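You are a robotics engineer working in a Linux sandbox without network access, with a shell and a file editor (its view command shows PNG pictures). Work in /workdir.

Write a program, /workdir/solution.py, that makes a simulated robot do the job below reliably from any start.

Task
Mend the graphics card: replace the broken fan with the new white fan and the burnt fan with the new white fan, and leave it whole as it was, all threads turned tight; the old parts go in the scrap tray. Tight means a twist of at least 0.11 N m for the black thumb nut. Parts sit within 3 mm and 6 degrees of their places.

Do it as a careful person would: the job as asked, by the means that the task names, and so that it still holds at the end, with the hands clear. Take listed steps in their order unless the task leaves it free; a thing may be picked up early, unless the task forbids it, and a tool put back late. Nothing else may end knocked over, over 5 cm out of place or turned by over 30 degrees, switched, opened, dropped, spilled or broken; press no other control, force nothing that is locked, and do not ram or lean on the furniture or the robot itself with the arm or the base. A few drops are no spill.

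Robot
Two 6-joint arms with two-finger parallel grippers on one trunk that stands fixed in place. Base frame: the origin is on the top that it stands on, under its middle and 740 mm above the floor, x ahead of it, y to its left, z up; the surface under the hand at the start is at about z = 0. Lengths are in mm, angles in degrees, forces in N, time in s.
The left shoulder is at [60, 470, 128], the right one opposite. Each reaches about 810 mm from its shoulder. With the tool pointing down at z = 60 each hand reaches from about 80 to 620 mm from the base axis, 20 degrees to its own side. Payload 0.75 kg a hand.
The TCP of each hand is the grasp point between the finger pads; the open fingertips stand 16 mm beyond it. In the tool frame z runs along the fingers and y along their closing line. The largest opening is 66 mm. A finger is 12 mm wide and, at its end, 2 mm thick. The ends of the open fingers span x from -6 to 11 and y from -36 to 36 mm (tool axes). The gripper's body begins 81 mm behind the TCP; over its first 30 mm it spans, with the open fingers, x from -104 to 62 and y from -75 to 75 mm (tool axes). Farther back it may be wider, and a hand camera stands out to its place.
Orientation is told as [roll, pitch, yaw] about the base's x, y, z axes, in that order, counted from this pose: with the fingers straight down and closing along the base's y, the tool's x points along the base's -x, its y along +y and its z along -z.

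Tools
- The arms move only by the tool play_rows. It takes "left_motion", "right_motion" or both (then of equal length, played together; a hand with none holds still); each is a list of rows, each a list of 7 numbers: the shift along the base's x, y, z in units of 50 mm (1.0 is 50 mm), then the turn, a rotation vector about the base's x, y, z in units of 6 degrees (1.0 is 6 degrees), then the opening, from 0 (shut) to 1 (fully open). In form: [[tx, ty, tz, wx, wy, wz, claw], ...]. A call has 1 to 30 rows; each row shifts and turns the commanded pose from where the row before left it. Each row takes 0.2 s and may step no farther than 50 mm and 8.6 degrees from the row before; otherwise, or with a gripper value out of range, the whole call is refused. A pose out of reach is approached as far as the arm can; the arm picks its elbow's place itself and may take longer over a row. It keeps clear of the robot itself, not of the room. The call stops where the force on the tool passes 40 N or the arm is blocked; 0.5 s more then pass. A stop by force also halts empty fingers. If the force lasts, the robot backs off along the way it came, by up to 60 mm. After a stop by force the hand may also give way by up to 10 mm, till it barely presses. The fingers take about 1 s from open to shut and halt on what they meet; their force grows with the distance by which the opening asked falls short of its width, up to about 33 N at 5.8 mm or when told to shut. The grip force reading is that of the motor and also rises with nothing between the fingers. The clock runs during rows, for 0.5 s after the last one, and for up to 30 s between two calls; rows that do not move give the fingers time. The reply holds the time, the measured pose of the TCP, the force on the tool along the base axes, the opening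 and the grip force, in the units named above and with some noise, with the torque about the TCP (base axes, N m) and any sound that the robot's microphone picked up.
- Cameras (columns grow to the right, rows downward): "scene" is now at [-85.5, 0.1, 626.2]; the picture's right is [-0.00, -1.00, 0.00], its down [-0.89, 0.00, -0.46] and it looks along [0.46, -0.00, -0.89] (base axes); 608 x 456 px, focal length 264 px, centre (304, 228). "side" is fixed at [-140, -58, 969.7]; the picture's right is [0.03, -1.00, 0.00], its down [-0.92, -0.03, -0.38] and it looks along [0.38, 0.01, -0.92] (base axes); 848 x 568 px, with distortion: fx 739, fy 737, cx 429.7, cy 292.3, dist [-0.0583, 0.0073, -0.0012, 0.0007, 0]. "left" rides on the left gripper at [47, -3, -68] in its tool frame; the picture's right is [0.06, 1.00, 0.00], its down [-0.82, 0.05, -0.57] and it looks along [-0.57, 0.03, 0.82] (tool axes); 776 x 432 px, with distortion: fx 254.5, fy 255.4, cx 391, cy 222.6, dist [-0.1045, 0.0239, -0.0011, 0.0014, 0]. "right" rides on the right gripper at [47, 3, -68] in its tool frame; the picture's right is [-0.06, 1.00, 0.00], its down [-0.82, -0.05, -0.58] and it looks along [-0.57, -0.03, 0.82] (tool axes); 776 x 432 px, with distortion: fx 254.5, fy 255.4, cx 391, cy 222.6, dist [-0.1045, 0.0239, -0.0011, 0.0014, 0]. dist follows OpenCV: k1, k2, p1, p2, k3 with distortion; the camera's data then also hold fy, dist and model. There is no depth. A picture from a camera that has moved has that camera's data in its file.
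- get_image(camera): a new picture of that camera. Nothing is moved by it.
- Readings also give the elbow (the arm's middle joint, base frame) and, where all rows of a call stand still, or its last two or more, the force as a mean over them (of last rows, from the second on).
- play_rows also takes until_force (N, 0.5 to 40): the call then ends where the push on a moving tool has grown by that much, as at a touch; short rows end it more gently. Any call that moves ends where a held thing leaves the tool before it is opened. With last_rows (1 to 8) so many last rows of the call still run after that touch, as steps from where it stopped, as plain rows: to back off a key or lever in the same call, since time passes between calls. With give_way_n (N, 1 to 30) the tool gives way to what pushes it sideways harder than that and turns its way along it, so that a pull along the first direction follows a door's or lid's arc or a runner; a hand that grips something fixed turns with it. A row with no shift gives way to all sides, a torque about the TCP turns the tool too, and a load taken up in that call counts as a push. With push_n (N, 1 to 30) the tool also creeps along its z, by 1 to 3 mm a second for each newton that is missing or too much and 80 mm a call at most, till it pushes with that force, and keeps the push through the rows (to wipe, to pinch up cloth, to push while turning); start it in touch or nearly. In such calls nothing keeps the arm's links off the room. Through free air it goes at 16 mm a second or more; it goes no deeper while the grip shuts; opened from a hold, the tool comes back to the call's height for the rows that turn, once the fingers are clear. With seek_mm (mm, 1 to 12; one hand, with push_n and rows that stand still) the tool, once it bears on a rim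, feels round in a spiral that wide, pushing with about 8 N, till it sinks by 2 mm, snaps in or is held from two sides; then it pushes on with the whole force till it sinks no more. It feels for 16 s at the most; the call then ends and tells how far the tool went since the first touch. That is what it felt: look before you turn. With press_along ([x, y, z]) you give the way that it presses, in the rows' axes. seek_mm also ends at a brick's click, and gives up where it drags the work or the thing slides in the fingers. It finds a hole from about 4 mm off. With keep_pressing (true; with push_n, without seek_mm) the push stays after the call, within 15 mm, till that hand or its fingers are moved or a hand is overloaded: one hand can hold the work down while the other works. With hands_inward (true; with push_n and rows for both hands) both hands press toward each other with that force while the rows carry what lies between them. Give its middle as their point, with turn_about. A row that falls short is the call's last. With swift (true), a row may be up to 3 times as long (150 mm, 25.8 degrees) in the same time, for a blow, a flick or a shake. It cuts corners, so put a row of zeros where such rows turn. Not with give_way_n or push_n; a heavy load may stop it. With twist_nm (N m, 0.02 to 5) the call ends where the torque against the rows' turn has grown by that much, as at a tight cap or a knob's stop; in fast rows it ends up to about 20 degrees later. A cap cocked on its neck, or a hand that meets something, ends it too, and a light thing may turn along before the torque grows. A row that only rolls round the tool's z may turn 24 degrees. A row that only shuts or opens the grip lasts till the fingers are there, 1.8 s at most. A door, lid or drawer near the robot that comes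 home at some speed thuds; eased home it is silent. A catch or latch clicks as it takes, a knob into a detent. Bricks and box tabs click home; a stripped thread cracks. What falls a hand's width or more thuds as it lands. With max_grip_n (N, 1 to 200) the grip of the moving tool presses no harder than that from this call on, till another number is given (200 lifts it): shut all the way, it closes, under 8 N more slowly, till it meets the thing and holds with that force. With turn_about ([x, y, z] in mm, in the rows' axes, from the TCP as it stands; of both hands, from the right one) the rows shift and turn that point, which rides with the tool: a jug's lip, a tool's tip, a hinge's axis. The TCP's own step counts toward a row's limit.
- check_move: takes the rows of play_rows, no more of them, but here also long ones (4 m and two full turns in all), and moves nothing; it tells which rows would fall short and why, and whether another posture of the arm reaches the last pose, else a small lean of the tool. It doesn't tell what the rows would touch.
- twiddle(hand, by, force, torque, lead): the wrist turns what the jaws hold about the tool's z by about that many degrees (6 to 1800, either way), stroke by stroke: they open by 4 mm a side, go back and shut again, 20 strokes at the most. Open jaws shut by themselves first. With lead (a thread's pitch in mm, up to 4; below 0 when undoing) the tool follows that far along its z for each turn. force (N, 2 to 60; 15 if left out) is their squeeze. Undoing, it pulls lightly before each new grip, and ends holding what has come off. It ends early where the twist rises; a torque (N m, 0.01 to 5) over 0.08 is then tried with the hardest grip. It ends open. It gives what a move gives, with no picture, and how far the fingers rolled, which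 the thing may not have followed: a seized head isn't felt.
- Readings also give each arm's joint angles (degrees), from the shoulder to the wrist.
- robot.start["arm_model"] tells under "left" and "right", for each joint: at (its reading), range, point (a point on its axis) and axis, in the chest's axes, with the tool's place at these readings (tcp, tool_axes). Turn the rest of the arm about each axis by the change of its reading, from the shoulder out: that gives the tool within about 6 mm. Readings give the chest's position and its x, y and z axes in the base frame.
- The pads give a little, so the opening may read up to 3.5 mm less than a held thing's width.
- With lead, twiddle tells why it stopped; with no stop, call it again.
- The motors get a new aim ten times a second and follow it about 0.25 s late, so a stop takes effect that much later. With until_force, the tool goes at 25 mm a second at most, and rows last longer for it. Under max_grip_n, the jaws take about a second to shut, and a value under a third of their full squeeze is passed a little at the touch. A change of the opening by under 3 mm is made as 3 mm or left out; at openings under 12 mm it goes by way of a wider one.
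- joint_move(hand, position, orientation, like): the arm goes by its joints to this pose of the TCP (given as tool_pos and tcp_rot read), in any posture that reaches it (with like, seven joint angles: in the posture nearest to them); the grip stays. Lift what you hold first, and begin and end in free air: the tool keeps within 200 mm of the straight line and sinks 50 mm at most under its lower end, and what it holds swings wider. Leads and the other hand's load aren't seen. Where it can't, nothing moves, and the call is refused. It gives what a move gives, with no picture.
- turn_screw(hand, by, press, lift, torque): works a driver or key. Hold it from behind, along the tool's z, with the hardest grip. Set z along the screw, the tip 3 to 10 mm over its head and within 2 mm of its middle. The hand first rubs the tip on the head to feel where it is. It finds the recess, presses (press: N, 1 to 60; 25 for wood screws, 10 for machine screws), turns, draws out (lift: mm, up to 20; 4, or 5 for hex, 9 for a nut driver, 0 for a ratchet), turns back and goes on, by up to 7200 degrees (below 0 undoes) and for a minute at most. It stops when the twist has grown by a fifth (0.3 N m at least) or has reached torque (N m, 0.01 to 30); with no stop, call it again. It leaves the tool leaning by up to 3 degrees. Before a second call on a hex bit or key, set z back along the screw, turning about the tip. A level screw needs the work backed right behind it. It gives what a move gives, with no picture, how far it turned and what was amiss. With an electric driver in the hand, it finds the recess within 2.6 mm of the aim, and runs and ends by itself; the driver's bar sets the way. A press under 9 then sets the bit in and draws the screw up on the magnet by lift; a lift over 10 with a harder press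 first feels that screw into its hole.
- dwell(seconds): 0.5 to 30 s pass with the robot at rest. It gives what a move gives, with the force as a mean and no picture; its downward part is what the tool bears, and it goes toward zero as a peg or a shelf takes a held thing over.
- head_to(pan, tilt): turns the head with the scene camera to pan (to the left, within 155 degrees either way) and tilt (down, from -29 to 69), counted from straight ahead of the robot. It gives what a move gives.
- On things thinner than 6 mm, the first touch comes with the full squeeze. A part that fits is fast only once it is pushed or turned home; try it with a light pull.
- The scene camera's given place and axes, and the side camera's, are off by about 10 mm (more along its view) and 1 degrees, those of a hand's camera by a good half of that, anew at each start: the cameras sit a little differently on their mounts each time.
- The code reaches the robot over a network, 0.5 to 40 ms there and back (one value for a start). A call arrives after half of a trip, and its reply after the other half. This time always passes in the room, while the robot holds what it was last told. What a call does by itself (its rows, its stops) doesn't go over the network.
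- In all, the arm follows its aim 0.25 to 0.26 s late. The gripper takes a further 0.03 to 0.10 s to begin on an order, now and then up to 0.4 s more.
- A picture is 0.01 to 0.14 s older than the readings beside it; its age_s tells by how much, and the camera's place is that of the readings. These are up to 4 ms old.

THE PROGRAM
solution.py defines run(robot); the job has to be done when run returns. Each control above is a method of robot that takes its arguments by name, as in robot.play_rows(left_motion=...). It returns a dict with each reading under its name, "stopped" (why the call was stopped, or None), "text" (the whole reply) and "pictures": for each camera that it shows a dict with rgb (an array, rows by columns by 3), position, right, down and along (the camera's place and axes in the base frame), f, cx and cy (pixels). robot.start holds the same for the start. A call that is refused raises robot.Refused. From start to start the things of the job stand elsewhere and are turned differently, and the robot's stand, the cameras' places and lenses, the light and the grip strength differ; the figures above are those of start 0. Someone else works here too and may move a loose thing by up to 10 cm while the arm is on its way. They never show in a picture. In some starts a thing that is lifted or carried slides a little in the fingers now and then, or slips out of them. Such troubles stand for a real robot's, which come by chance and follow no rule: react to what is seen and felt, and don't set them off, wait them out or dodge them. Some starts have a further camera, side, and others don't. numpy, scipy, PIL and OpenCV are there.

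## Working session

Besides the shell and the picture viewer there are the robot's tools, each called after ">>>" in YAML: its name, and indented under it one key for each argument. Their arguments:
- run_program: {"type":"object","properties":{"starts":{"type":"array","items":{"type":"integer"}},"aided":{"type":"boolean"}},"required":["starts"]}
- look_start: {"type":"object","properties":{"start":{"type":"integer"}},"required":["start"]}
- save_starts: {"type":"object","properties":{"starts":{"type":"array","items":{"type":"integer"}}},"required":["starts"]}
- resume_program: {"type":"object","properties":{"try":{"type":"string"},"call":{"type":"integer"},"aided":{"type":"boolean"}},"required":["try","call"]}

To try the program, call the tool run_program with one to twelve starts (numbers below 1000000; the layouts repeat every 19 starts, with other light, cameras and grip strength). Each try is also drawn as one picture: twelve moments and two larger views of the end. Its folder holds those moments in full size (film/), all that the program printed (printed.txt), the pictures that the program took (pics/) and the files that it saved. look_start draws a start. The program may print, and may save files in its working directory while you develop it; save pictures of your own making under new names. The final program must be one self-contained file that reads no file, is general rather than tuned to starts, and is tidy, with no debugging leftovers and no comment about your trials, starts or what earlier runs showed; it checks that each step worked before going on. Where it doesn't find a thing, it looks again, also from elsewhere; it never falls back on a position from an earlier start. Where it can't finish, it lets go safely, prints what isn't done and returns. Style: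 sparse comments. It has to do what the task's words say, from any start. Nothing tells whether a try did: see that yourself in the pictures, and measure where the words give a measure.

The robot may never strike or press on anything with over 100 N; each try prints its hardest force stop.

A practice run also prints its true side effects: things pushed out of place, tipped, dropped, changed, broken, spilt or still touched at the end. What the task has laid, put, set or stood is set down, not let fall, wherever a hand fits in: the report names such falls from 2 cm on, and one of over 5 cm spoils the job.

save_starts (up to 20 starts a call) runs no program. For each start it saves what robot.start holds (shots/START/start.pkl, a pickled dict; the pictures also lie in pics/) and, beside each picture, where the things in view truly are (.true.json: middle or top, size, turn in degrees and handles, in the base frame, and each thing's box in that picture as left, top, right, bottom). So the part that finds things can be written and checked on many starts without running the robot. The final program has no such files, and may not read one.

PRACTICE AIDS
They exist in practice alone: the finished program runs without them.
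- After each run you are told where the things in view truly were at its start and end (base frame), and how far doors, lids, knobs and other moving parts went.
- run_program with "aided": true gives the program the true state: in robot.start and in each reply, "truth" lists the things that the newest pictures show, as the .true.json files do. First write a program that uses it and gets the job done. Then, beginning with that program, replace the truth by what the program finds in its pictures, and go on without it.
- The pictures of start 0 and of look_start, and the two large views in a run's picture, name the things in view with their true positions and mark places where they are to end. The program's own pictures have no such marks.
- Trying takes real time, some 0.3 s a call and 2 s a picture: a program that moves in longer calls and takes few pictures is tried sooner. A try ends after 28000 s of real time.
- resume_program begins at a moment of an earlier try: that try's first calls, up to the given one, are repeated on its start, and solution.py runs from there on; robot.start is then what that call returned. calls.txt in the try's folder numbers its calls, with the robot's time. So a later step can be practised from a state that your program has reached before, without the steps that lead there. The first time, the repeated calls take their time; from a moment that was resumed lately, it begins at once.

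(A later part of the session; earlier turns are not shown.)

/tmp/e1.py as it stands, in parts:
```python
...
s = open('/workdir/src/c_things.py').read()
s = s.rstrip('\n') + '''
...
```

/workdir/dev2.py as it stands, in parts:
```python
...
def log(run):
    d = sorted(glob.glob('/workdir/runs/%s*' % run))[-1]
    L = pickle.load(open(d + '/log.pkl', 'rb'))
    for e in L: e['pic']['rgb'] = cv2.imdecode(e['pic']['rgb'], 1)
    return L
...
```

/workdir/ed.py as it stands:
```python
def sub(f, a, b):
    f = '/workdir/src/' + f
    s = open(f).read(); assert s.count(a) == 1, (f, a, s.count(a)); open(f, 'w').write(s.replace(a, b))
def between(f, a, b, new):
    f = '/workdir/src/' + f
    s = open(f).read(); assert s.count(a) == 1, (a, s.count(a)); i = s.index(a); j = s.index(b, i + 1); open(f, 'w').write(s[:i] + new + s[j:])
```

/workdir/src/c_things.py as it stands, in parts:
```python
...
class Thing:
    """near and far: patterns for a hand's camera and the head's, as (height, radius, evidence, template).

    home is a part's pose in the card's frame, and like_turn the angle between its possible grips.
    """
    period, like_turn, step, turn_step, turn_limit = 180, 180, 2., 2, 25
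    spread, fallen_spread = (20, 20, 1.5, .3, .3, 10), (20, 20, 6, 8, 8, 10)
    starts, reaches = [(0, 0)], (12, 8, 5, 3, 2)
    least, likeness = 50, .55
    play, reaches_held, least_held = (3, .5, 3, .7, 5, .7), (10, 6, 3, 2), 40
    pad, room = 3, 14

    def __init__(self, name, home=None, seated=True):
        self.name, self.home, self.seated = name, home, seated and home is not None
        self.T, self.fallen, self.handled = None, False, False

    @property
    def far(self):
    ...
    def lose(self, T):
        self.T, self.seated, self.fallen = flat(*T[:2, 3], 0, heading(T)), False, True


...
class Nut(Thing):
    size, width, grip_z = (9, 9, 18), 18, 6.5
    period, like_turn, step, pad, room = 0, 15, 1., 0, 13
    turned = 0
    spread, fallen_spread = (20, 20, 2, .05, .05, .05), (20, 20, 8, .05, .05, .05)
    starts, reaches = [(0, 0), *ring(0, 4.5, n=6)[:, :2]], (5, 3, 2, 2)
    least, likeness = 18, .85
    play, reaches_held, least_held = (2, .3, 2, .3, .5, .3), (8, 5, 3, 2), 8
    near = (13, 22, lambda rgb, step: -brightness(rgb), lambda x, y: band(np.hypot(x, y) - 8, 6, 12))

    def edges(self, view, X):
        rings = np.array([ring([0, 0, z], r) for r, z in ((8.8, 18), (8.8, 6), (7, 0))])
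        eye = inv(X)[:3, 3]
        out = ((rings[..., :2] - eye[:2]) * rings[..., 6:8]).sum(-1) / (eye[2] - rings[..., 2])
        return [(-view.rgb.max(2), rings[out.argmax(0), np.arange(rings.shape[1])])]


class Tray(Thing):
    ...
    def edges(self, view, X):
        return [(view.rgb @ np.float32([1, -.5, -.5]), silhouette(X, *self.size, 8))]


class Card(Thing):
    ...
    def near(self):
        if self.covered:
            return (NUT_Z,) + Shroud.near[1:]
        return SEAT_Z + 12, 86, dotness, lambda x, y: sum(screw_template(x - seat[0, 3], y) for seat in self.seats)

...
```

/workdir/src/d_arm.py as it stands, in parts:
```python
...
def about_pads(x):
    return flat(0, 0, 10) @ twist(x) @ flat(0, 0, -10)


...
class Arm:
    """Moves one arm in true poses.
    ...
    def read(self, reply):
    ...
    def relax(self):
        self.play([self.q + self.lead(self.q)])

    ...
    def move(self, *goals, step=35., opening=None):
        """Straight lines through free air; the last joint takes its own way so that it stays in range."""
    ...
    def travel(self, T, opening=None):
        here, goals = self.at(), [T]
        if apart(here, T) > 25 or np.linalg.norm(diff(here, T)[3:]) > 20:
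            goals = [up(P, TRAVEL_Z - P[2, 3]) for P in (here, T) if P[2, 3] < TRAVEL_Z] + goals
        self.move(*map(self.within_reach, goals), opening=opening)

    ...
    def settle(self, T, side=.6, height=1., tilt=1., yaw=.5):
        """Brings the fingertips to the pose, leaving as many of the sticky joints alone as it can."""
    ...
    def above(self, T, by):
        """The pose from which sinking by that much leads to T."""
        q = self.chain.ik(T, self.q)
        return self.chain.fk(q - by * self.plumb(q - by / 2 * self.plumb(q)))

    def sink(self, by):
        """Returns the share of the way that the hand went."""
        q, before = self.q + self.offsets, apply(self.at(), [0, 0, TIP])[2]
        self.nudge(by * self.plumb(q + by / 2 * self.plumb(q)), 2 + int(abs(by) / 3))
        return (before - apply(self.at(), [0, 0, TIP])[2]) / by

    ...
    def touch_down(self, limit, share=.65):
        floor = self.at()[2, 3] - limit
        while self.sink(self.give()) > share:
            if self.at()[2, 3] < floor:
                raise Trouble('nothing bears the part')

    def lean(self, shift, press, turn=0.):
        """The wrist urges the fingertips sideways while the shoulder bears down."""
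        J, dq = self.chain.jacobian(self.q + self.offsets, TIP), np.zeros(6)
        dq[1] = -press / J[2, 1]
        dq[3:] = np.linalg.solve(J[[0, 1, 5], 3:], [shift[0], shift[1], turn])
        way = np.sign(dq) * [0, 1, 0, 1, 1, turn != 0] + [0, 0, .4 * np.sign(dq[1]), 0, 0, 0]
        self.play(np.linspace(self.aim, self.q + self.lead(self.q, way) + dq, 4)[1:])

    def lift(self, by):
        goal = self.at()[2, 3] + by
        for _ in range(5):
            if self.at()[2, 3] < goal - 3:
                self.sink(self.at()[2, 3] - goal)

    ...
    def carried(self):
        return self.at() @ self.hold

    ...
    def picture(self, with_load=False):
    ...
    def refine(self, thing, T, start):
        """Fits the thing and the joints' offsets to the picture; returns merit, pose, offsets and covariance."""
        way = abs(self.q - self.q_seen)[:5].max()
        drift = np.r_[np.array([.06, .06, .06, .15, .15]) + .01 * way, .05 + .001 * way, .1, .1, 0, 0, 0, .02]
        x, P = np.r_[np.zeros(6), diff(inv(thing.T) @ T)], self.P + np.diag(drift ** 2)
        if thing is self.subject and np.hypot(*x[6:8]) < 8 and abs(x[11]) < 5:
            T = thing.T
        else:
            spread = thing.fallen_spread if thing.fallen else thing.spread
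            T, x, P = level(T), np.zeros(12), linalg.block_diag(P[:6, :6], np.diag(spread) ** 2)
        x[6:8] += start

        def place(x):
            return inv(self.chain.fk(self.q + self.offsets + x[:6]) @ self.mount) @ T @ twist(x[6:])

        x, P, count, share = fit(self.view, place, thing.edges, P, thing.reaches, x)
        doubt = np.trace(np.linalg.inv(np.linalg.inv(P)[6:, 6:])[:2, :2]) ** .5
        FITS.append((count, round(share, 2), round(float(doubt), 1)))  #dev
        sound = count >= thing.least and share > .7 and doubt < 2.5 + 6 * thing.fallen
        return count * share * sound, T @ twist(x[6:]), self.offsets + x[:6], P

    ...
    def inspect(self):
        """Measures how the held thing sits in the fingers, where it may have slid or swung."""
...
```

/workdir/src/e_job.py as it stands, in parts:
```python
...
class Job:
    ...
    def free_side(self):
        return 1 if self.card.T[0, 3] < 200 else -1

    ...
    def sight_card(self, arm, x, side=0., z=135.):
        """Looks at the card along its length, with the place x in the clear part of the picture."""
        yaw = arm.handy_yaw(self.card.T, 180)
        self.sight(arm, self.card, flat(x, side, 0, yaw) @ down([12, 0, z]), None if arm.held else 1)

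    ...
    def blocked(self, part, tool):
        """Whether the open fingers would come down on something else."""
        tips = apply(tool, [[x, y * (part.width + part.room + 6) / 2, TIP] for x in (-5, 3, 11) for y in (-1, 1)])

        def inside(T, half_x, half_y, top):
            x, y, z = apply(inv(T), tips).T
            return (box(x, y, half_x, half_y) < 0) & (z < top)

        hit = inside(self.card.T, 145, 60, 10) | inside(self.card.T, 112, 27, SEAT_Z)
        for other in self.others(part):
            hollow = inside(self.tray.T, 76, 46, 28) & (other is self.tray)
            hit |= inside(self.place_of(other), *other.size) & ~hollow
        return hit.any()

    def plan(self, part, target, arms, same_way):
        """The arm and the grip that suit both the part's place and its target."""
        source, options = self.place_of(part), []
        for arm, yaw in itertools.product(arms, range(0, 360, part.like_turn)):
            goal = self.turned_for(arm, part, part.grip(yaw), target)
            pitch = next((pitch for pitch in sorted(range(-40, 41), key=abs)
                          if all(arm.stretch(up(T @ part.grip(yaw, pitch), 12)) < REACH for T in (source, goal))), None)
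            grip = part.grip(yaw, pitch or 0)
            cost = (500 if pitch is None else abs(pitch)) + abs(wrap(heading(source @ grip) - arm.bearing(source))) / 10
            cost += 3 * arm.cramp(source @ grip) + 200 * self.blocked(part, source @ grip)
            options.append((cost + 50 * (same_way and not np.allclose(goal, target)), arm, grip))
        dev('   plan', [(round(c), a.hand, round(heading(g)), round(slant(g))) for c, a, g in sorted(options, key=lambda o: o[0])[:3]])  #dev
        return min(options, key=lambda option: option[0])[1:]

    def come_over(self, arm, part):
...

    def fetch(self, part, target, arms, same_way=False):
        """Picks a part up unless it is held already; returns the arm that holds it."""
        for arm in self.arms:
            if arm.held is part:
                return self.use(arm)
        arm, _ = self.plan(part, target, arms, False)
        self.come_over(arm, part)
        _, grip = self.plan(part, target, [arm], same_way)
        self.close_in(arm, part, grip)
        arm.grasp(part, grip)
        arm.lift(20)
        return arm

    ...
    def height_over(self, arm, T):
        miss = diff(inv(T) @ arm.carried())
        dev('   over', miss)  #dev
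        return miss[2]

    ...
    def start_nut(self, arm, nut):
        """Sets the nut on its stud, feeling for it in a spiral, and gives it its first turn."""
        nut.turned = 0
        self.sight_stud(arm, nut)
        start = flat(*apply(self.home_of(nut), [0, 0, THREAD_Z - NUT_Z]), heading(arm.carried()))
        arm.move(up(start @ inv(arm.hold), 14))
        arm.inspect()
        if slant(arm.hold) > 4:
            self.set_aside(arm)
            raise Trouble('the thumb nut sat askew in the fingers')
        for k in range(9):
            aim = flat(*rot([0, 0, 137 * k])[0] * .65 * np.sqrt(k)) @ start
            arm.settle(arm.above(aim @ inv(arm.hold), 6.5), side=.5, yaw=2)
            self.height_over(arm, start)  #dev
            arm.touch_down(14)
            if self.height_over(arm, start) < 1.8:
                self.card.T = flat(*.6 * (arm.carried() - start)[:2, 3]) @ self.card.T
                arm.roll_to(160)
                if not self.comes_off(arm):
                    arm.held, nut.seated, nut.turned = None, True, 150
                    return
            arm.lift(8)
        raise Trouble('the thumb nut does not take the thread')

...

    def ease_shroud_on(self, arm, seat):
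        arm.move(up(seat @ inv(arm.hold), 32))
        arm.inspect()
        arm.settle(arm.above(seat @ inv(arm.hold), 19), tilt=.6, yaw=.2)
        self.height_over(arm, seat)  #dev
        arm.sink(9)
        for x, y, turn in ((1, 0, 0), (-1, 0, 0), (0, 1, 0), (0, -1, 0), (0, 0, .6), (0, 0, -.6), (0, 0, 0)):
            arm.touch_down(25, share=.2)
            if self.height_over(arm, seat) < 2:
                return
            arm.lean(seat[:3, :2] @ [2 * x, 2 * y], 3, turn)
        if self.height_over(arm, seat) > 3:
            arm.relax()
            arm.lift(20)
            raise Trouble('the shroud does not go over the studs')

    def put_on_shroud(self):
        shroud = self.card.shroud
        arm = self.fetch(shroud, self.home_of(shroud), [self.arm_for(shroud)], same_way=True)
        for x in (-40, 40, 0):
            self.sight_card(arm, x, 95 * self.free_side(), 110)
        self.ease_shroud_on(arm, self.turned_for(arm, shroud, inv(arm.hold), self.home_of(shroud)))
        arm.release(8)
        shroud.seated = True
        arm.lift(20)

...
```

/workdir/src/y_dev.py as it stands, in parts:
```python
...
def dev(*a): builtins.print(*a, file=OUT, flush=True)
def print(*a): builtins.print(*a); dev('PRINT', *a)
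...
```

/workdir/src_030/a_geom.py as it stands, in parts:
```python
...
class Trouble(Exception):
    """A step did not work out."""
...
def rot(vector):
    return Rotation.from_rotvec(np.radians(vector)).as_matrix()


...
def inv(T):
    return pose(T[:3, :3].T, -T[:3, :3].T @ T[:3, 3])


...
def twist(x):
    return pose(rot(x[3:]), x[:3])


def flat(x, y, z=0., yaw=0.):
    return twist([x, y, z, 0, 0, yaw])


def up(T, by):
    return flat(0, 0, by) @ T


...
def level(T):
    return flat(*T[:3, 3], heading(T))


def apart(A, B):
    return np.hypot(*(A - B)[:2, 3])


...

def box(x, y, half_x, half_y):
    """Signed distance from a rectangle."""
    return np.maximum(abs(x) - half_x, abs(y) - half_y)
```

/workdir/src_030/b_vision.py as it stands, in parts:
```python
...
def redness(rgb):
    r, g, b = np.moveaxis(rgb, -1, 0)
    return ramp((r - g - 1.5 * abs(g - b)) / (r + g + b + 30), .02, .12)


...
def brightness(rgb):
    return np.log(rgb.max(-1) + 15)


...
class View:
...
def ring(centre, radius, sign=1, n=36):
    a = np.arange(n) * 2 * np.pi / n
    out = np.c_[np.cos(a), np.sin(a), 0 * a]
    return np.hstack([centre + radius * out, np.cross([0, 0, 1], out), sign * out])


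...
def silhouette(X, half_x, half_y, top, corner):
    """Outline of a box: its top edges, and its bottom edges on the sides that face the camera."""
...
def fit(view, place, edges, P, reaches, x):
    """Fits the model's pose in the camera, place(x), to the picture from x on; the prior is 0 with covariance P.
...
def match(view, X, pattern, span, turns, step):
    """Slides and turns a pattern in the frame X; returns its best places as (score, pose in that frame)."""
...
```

View /workdir/v/a.png

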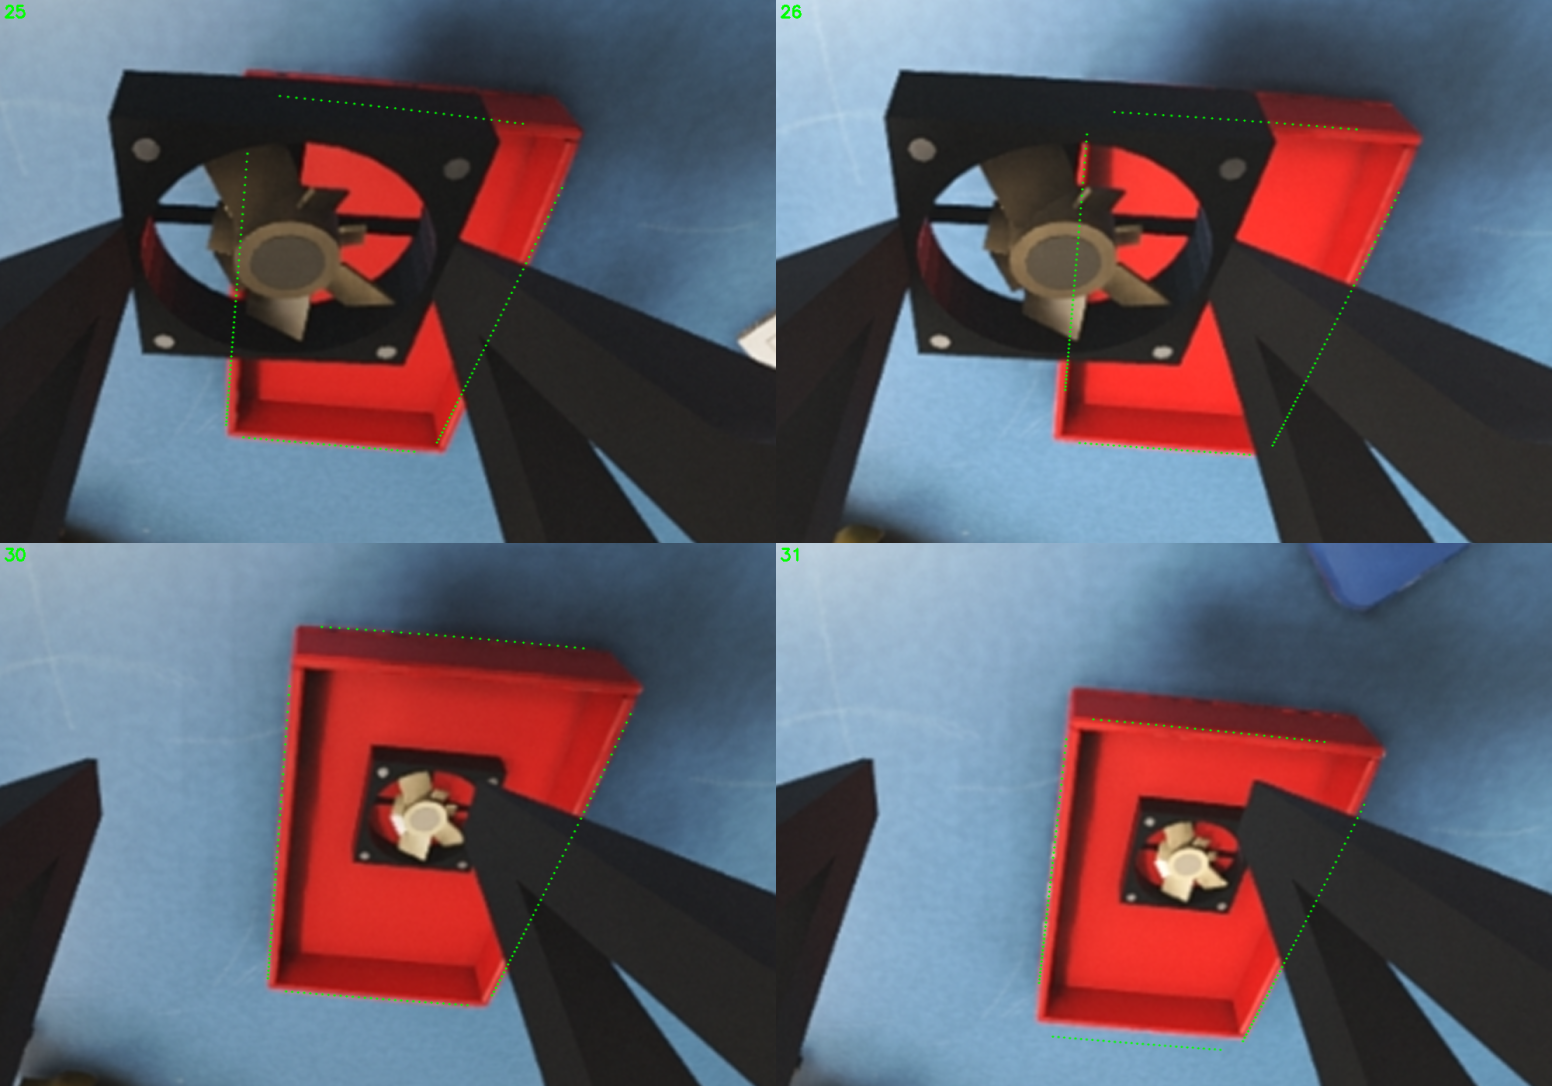

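```bash
cd /workdir && cat > t5.py <<'E'
exec(open('dev2.py').read())
import re, os
items = []
for d in sorted(glob.glob('runs/03[06]_start*')):
    txt = open(d + '/dev.txt').read()
    ids = sorted(set(int(i) for i in re.findall(r'look #(\d+) \w+ thumb nut', txt)))
    if not ids: continue
    L = log(os.path.basename(d))
    for i in ids[:8]:
        e = L[i]; at = e['at']
        items.append((os.path.basename(d)[2:], i, e))
    for i, e in enumerate(L):
        if e.get('held') == 'thumb nut' and 'thing' not in e and ('#%d ' % i) not in txt: items.append((os.path.basename(d)[2:], -i, e))
pickle.dump(items, open('nuts.pkl', 'wb')); print(len(items))
E
python3 t5.py; cat > t6.py <<'E'
exec(open('dev2.py').read())
items = pickle.load(open('nuts.pkl', 'rb'))
def chroma(rgb): return rgb.max(-1) - rgb.min(-1)
def hidden(e, load):
    a = Arm.__new__(Arm); a.snap = lambda: View(e['pic']); a.mount = e['M']; a.width = e['w']; a.held = None
    return a.picture()
CH = {'max': lambda r: -r.max(2), 'chroma': lambda r: -1.5 * chroma(r), 'sat': lambda r: -300 * chroma(r) / (r.max(2) + 30)}
EV = {'dark': lambda rgb, step: -brightness(rgb), 'chroma': lambda rgb, step: -np.log(chroma(rgb) + 10), 'sat': lambda rgb, step: -3 * chroma(rgb) / (rgb.max(-1) + 30)}
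class N(Nut):
    def edges(s, view, X): return [(s.ch, Nut.edges(s, view, X)[0][1])]
ims = []
for run, i, e in items:
    v = hidden(e, False); n = N('n'); out = '%-10s %4d ' % (run, i)
    if i > 0:
        C = inv(e['at'] @ e['M']); T0 = flat(*e['at'][:2, 3])
        pk = {}
        for k, ev in EV.items():
            f = match(v, C @ T0, (13, 22, ev, Nut.near[3]), 30, [0], 1.)
            pk[k] = (f[0][0], T0 @ f[0][1]) if f else (0, T0)
        T0 = pk['sat'][1]; res = {}
        for k, ch in CH.items():
            n.ch = ch(v.rgb)
            r = max((fit(v, lambda x: C @ T0 @ twist(x), n.edges, np.diag(Nut.spread) ** 2, Nut.reaches, np.r_[s, 0, 0, 0, 0]) for s in Nut.starts), key=lambda r: r[2] * r[3])
            res[k] = r
        best = T0 @ twist(res['chroma'][0])
        out += ' '.join('%s %.2f/%.0f' % (k, s, apart(T, best)) for k, (s, T) in pk.items()) + ' | '
        out += ' '.join('%s %d %.2f %s' % (k, r[2], r[3], (r[0] - res['chroma'][0] * [1, 1, 0, 0, 0, 0])[:3].round(1)) for k, r in res.items())
    else:
        for k, ch in CH.items():
            n.ch = ch(v.rgb)
            r = max((fit(v, lambda x: inv(e['M']) @ about_pads(x) @ e['hold'], n.edges, np.diag(Nut.play) ** 2, Nut.reaches_held, np.array([dx, 0, dz, 0, 0, 0.])) for dx in (0, -3, 3) for dz in (0, 4)), key=lambda r: r[2] * r[3] - np.linalg.norm(r[0]))
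            out += ' %s %d %.2f %s' % (k, r[2], r[3], r[0][[0, 2]].round(1))
    print(re.sub(' +', ' ', out))
E
sed -i '1a import re' t6.py; python3 t6.py
```

```text
69
0_start18 56 dark 1.17/1 chroma 1.75/1 sat 0.87/1 | max 36 1.00 [-0.2 0.4 0.7] chroma 25 0.69 [ 0. 0. -0.7] sat 24 0.67 [-0.4 1.4 0.4]
0_start18 57 dark 1.02/3 chroma 1.70/1 sat 0.84/1 | max 36 1.00 [-0.1 0.2 0.5] chroma 34 0.94 [ 0. 0. -0.] sat 30 0.83 [ 0.5 -1.9 -4.4]
0_start18 61 dark 0.89/2 chroma 1.49/1 sat 0.75/1 | max 36 1.00 [ 0.1 -0.6 0.8] chroma 27 0.75 [ 0. 0. -0.9] sat 20 0.56 [ 0.2 -0.4 -1.2]
0_start18 62 dark 1.02/3 chroma 1.46/2 sat 0.73/2 | max 36 1.00 [ 0. -0. 0.4] chroma 36 1.00 [0. 0. 0.3] sat 27 0.75 [-0.4 1.2 -2.7]
0_start18 -14 max 20 1.00 [ 0.8 -0.7] chroma 20 1.00 [ 0.6 -0.5] sat 21 1.00 [-1.3 2.4]
0_start18 -17 max 21 1.00 [0. 0.2] chroma 21 1.00 [-0.1 0.5] sat 23 1.00 [-2.1 3.6]
0_start18 -60 max 18 0.82 [0.1 0.7] chroma 15 0.68 [ 0.6 -0.2] sat 8 0.38 [-0.2 0.7]
0_start18 -65 max 21 0.95 [-0.3 0.9] chroma 19 0.86 [-0.5 1.3] sat 16 0.70 [-2. 3.6]
0_start3 59 dark 0.91/5 chroma 1.45/1 sat 0.58/1 | max 28 0.78 [0. 0.6 1.7] chroma 26 0.72 [ 0. 0. -0.3] sat 23 0.64 [-0. 0.3 -0.9]
0_start3 61 dark 0.91/5 chroma 1.39/2 sat 0.56/2 | max 29 0.81 [0. 0.7 1.5] chroma 26 0.72 [ 0. 0. -0.5] sat 23 0.64 [-0. 0.4 -0.8]
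0_start3 63 dark 0.90/6 chroma 1.39/2 sat 0.55/2 | max 27 0.75 [0.2 0.8 1.8] chroma 27 0.75 [ 0. 0. -0.5] sat 25 0.69 [-0.1 -0.9 -1.1]
0_start3 65 dark 0.89/5 chroma 1.42/1 sat 0.55/1 | max 29 0.81 [0.1 0.6 1.6] chroma 26 0.72 [ 0. 0. -0.2] sat 23 0.64 [ 0. 0.4 -0.6]
0_start3 67 dark 0.91/5 chroma 1.43/1 sat 0.55/1 | max 28 0.78 [0.1 0.6 1.5] chroma 26 0.72 [ 0. 0. -0.2] sat 24 0.67 [-0.1 0.3 -0.7]
0_start3 69 dark 0.91/5 chroma 1.39/1 sat 0.55/1 | max 29 0.81 [0. 0.6 1.6] chroma 25 0.69 [ 0. 0. -0.1] sat 23 0.64 [-0.1 0.4 -0.6]
0_start3 71 dark 0.90/5 chroma 1.40/1 sat 0.56/1 | max 28 0.78 [0.1 0.7 1.4] chroma 30 0.83 [ 0. 0. -0.7] sat 23 0.64 [-0. 0.6 -0.9]
0_start3 72 dark 0.90/5 chroma 1.39/1 sat 0.54/1 | max 29 0.81 [0. 0.7 1.7] chroma 25 0.69 [ 0. 0. -0.2] sat 22 0.61 [-0.1 0.3 -0.8]
0_start3 -13 max 22 1.00 [-0.1 -0.7] chroma 22 1.00 [-0.5 -0.2] sat 22 1.00 [-2.6 3.2]
0_start3 -16 max 21 0.95 [0.3 0.3] chroma 21 0.95 [0.3 0.3] sat 24 1.00 [-1.4 2.4]
0_start5 77 dark 1.05/1 chroma 1.39/1 sat 0.64/1 | max 36 1.00 [-0.2 0.5 0.5] chroma 26 0.72 [ 0. 0. -0.6] sat 21 0.58 [ 0. 0.6 -0.6]
0_start5 78 dark 0.97/3 chroma 1.20/1 sat 0.58/1 | max 34 0.94 [ 0. -0.3 0.2] chroma 31 0.86 [0. 0. 1.] sat 28 0.78 [ 0.3 -1.7 -2.4]
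0_start5 82 dark 1.18/1 chroma 1.77/1 sat 0.82/1 | max 36 1.00 [-0.1 -0.1 0.2] chroma 26 0.72 [ 0. 0. -0.6] sat 21 0.58 [-0.2 -0.6 -1. ]
0_start5 83 dark 1.27/1 chroma 1.74/2 sat 0.89/2 | max 35 0.97 [-0. -0. 0.3] chroma 36 1.00 [0. 0. 0.1] sat 28 0.78 [ 0.6 1.7 -4.6]
0_start5 -14 max 22 1.00 [ 0.8 -1. ] chroma 22 1.00 [ 0.8 -1. ] sat 22 1.00 [-0.9 1.6]
0_start5 -18 max 23 1.00 [-0.1 0.1] chroma 23 1.00 [-0.2 0.2] sat 24 1.00 [-2.1 3.2]
0_start5 -81 max 22 1.00 [-0.3 1.1] chroma 22 1.00 [-0.4 1.4] sat 13 0.59 [-0.5 2.5]
0_start5 -86 max 23 1.00 [0.1 0.4] chroma 23 1.00 [0.1 0.7] sat 18 0.82 [-0.8 3.2]
0_start6 57 dark 1.06/4 chroma 1.75/1 sat 0.73/1 | max 31 0.86 [-0.4 0.8 2.3] chroma 24 0.67 [ 0. 0. -0.5] sat 21 0.58 [-0.2 0.9 -0.7]
0_start6 59 dark 1.02/4 chroma 1.63/0 sat 0.68/0 | max 30 0.83 [-0. 0.3 1. ] chroma 22 0.61 [ 0. 0. -0.1] sat 21 0.58 [-0.2 0.8 -0.6]
0_start6 61 dark 1.01/4 chroma 1.68/1 sat 0.68/1 | max 30 0.83 [-0. 0.1 0.4] chroma 22 0.61 [ 0. 0. -0.2] sat 19 0.53 [-0.3 0.7 -0.5]
0_start6 62 dark 1.12/3 chroma 1.62/2 sat 0.62/2 | max 31 0.86 [ 0.1 -0.2 1.5] chroma 30 0.83 [0. 0. 1.7] sat 23 0.64 [-0.1 0.2 1. ]
0_start6 63 dark 0.99/4 chroma 1.64/1 sat 0.66/1 | max 31 0.86 [-0. 0.2 0.5] chroma 23 0.64 [ 0. 0. -0.4] sat 19 0.53 [-0.3 0.8 -0.5]
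0_start6 64 dark 1.00/4 chroma 1.52/1 sat 0.59/1 | max 32 0.89 [ 0. -0.2 0.7] chroma 24 0.67 [0. 0. 0.8] sat 26 0.72 [-0.1 1.3 1.8]
0_start6 65 dark 1.00/4 chroma 1.68/0 sat 0.66/1 | max 30 0.83 [0. 0.1 0.2] chroma 23 0.64 [ 0. 0. -0.3] sat 20 0.56 [-0.1 0.7 -0.7]
0_start6 66 dark 1.07/4 chroma 1.53/1 sat 0.61/2 | max 32 0.89 [ 0. -0. -0.1] chroma 30 0.83 [ 0. 0. -0.1] sat 23 0.64 [-0.2 0.7 0.1]
0_start6 -13 max 20 1.00 [ 0.5 -0.1] chroma 20 1.00 [0.2 0.3] sat 19 0.95 [-2.3 4.1]
0_start6 -16 max 23 1.00 [ 0.2 -0.4] chroma 23 1.00 [ 0. -0.1] sat 24 1.00 [-1.9 3. ]
0_start6 -69 max 20 1.00 [-0.2 0.8] chroma 11 0.55 [0. 0.5] sat 8 0.40 [-0.7 1.4]
0_start6 -74 max 24 1.00 [0. 0.8] chroma 23 0.96 [-0. 0.9] sat 15 0.62 [-0.7 2.9]
0_start8 54 dark 0.74/5 chroma 0.52/4 sat 0.11/6 | max 34 0.94 [0.5 1.5 2.1] chroma 29 0.81 [ 0. 0. -0.1] sat 29 0.81 [-0. -0.2 -0.3]
0_start8 56 dark 0.75/5 chroma 0.55/4 sat 0.11/6 | max 33 0.92 [0.6 1.1 1.3] chroma 28 0.78 [ 0. 0. -0.3] sat 29 0.81 [-0. -0.2 -0.6]
0_start8 57 dark 0.79/15 chroma 0.34/17 sat 0.15/2 | max 0 0.00 [-2.3 -0.6 0. ] chroma 7 0.19 [0. 0. 0.2] sat 9 0.25 [0. 0. 0.2]
0_start8 58 dark 0.74/5 chroma 0.51/4 sat 0.11/5 | max 35 0.97 [0.5 1.2 1.3] chroma 29 0.81 [ 0. 0. -0.2] sat 28 0.78 [-0. -0.2 -0.5]
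0_start8 59 dark 0.78/15 chroma 0.33/17 sat 0.15/3 | max 0 0.00 [-2.9 -0.4 0. ] chroma 6 0.17 [ 0. 0. -0.1] sat 8 0.22 [-0.4 2.7 0.1]
0_start8 63 dark 0.98/2 chroma 0.98/2 sat 0.30/2 | max 36 1.00 [0.1 0.3 0. ] chroma 25 0.69 [ 0. 0. -0.4] sat 24 0.67 [-0. 0.2 -0.1]
0_start8 64 dark 1.00/3 chroma 0.92/2 sat 0.28/2 | max 32 0.89 [ 0.1 -0.4 0. ] chroma 29 0.81 [0. 0. 1.] sat 25 0.69 [ 0. -1. -0.7]
0_start8 65 dark 0.98/1 chroma 1.02/1 sat 0.31/2 | max 36 1.00 [ 0. 0.2 -0.2] chroma 25 0.69 [ 0. 0. -0.3] sat 23 0.64 [-0.1 0.2 -0.2]
0_start8 -14 max 24 1.00 [-0.6 0.2] chroma 20 0.87 [-0.4 -0.3] sat 13 0.54 [-0.9 0.4]
0_start8 -17 max 21 1.00 [-0.3 0.6] chroma 21 1.00 [-0.3 0.4] sat 20 0.95 [-2.3 3.1]
0_start8 -62 max 21 1.00 [-1.1 2. ] chroma 20 0.95 [-1. 2.1] sat 10 0.50 [-0.9 0.5]
0_start8 -69 max 19 0.90 [-0.4 0.6] chroma 19 0.90 [-0.6 0.9] sat 20 0.91 [-1.9 3. ]
0_start8 -71 max 20 0.95 [-0.3 0.3] chroma 18 0.90 [-0.3 0.1] sat 21 0.95 [-1.8 2.1]
6_start10 60 dark 0.90/6 chroma 1.10/4 sat 0.40/2 | max 29 0.81 [0.1 0.2 0.5] chroma 22 0.61 [0. 0. 0.3] sat 24 0.67 [-0.2 -0. -0.3]
6_start10 61 dark 0.83/9 chroma 0.92/2 sat 0.37/2 | max 26 0.72 [ 0. -0.4 0.3] chroma 20 0.56 [0. 0. 1.1] sat 20 0.56 [-0.1 -0.1 0.6]
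6_start10 62 dark 0.89/6 chroma 1.12/4 sat 0.40/2 | max 28 0.78 [0.1 0.3 0.4] chroma 24 0.67 [ 0. 0. -0.1] sat 23 0.64 [-0.1 0.2 -0.1]
6_start10 63 dark 0.83/9 chroma 0.88/3 sat 0.37/1 | max 26 0.72 [-0. -0.6 -0.4] chroma 20 0.56 [0. 0. 0.7] sat 20 0.56 [-0.1 -0.1 0.2]
6_start10 64 dark 0.88/6 chroma 1.12/4 sat 0.40/3 | max 29 0.81 [0.1 0.2 0.3] chroma 22 0.61 [0. 0. 0.1] sat 23 0.64 [-0.1 -0. -0.5]
6_start10 65 dark 0.84/9 chroma 0.86/3 sat 0.35/2 | max 25 0.69 [-0. -0.5 -0.1] chroma 20 0.56 [0. 0. 0.8] sat 20 0.56 [-0.1 -0.1 0.3]
6_start10 66 dark 0.90/6 chroma 1.13/4 sat 0.40/2 | max 29 0.81 [0.2 0.2 0.4] chroma 22 0.61 [0. 0. 0.1] sat 23 0.64 [-0.1 0.1 -0.3]
6_start10 67 dark 0.85/10 chroma 0.89/3 sat 0.36/2 | max 27 0.75 [-0. -0.5 -0.1] chroma 20 0.56 [0. 0. 0.9] sat 20 0.56 [-0.1 -0.1 0.3]
6_start10 -16 max 22 1.00 [-0.8 -0.2] chroma 22 1.00 [-1.1 0.2] sat 18 0.78 [-2.6 2.3]
6_start10 -19 max 23 1.00 [0.1 0.4] chroma 23 1.00 [-0. 0.6] sat 20 0.83 [-1.9 3.4]
6_start2 62 dark 1.24/1 chroma 1.91/1 sat 1.04/1 | max 36 1.00 [-0.4 0.6 0.1] chroma 27 0.75 [ 0. 0. -1.9] sat 22 0.61 [-0.5 1.8 0. ]
6_start2 63 dark 1.19/1 chroma 1.91/1 sat 1.08/1 | max 34 0.94 [-0.2 0.3 0.4] chroma 30 0.83 [ 0. 0. -0.3] sat 29 0.81 [ 1.1 -1.5 -4.2]
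6_start2 67 dark 1.08/2 chroma 1.77/0 sat 0.93/0 | max 35 0.97 [-0.1 -0.4 0.9] chroma 24 0.67 [ 0. 0. -0.6] sat 26 0.72 [-0.5 -1. 0.2]
6_start2 68 dark 1.17/2 chroma 1.66/1 sat 0.91/2 | max 34 0.94 [-0.1 -0.1 0.5] chroma 35 0.97 [0. 0. 0.3] sat 29 0.81 [ 0.3 1. -2.6]
6_start2 -17 max 17 0.77 [ 0.3 -0.5] chroma 18 0.82 [-0.1 0.2] sat 20 0.87 [-1.8 2.2]
6_start2 -20 max 23 1.00 [ 0.5 -0.5] chroma 23 1.00 [ 0.4 -0.3] sat 23 1.00 [-1.5 2.4]
6_start2 -66 max 19 0.95 [-0.8 0.3] chroma 17 0.85 [-0.1 -1.4] sat 13 0.62 [-1. -0.7]
6_start2 -71 max 22 0.96 [-0.3 0.6] chroma 15 0.65 [-0.2 0.5] sat 12 0.52 [-0.3 1.9]
```

```bash
cd /workdir && cat > /tmp/e3.py <<'E'
exec(open('/workdir/ed.py').read())
sub('c_things.py', "return [(view.rgb @ np.float32([1, -.5, -.5]), silhouette(X, *self.size, 8))]", "return [(100 * redness(view.rgb), silhouette(X, *self.size, 8))]")
sub('c_things.py', "    starts, reaches = [(0, 0), *ring(0, 4.5, n=6)[:, :2]], (5, 3, 2, 2)\n    least, likeness = 18, .85\n",
    "    starts, reaches = [(0, 0), *ring(0, 4.5, n=6)[:, :2], *ring(0, 9, n=12)[:, :2]], (5, 3, 2, 2)\n    least, least_share, likeness = 18, .6, .85\n")
sub('c_things.py', "    least, likeness = 50, .55\n", "    least, least_share, likeness = 50, .7, .55\n")
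sub('d_arm.py', "share > .7 and doubt", "share > thing.least_share and doubt")
sub('d_arm.py', "FITS.append((count, round(share, 2), round(float(doubt), 1)))", "FITS.append((count, round(float(share), 2), round(float(doubt), 1)))")
sub('a_geom.py', 'def box(', '''def spiral(k, gap):
    return flat(*rot([0, 0, 137 * k])[0] * gap * np.sqrt(k))


def box(''')
sub('e_job.py', "            aim = flat(*rot([0, 0, 137 * k])[0] * .65 * np.sqrt(k)) @ start\n            arm.settle(arm.above(aim @ inv(arm.hold), 6.5), side=.5, yaw=2)",
    "            arm.settle(arm.above(spiral(k, .65) @ start @ inv(arm.hold), 6.5), side=.5, yaw=2)")
between('e_job.py', '    def ease_shroud_on(', '    def put_on_shroud', '''    def push_shroud_home(self, arm, seat):
        """On the studs it may bind, and is wiggled; on top of them it wanders off sideways."""
        for x, y, turn in ((2, 0, 0), (-2, 0, 0), (0, 2, 0), (0, -2, 0), (0, 0, .6), (0, 0, -.6)):
            arm.touch_down(25, share=.2)
            if self.height_over(arm, seat) < 2 or apart(arm.carried(), seat) > 2.2:
                break
            arm.lean(seat[:3, :2] @ [x, y], 3, turn)
        arm.inspect()
        return self.height_over(arm, seat) < 3.5

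    def ease_shroud_on(self, arm, seat):
        arm.move(up(seat @ inv(arm.hold), 32))
        for k in range(4):
            arm.inspect()
            arm.settle(arm.above(spiral(k, .6) @ seat @ inv(arm.hold), 21), tilt=.6, yaw=.2)
            self.height_over(arm, seat)  #dev
            arm.sink(7)
            self.height_over(arm, seat)  #dev
            if self.push_shroud_home(arm, seat):
                return
            arm.relax()
            arm.lift(28 - self.height_over(arm, seat))
        raise Trouble('the shroud does not go over the studs')

''')
sub('e_job.py', "self.sight_card(arm, x, 95 * self.free_side(), 110)", "self.sight_card(arm, x, 100 * self.free_side(), 110)")
sub('e_job.py', '''        _, grip = self.plan(part, target, [arm], same_way)
''', '''        _, grip = self.plan(part, target, [arm], same_way)
        if part is self.card.shroud and not part.seated and self.blocked(part, part.T @ grip):
            self.draw_clear(arm, part, grip)
            self.come_over(arm, part)
''')
sub('e_job.py', '''    def fetch(self''', '''    def draw_clear(self, arm, shroud, grip):
        """Shut fingers in its middle hole draw the shroud away from what it lies against."""
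        side = min((-1, 1), key=lambda side: self.blocked(shroud, shroud.T @ flat(0, 20 * side) @ grip))
        inside = up(level(shroud.T) @ grip, 2)
        arm.travel(up(inside, 25), opening=0)
        arm.settle(inside, side=3, height=1.5, tilt=3, yaw=5)
        arm.move(flat(*42 * side * level(shroud.T)[:3, 1]) @ inside, step=8)
        shroud.lose(shroud.T @ flat(0, 20 * side))
        arm.subject = None
        arm.lift(30)

    def fetch(self''')
sub('e_job.py', '''        """Whether the open fingers would come down on something else."""''', '''        """How many points of the open fingertips would come down on something else."""''')
sub('e_job.py', "        return hit.any()", "        return hit.sum()")
sub('e_job.py', "200 * self.blocked(part, source @ grip)", "100 * self.blocked(part, source @ grip)")
E
python3 /tmp/e3.py && python3 build.py
```

```text
(no output)
```

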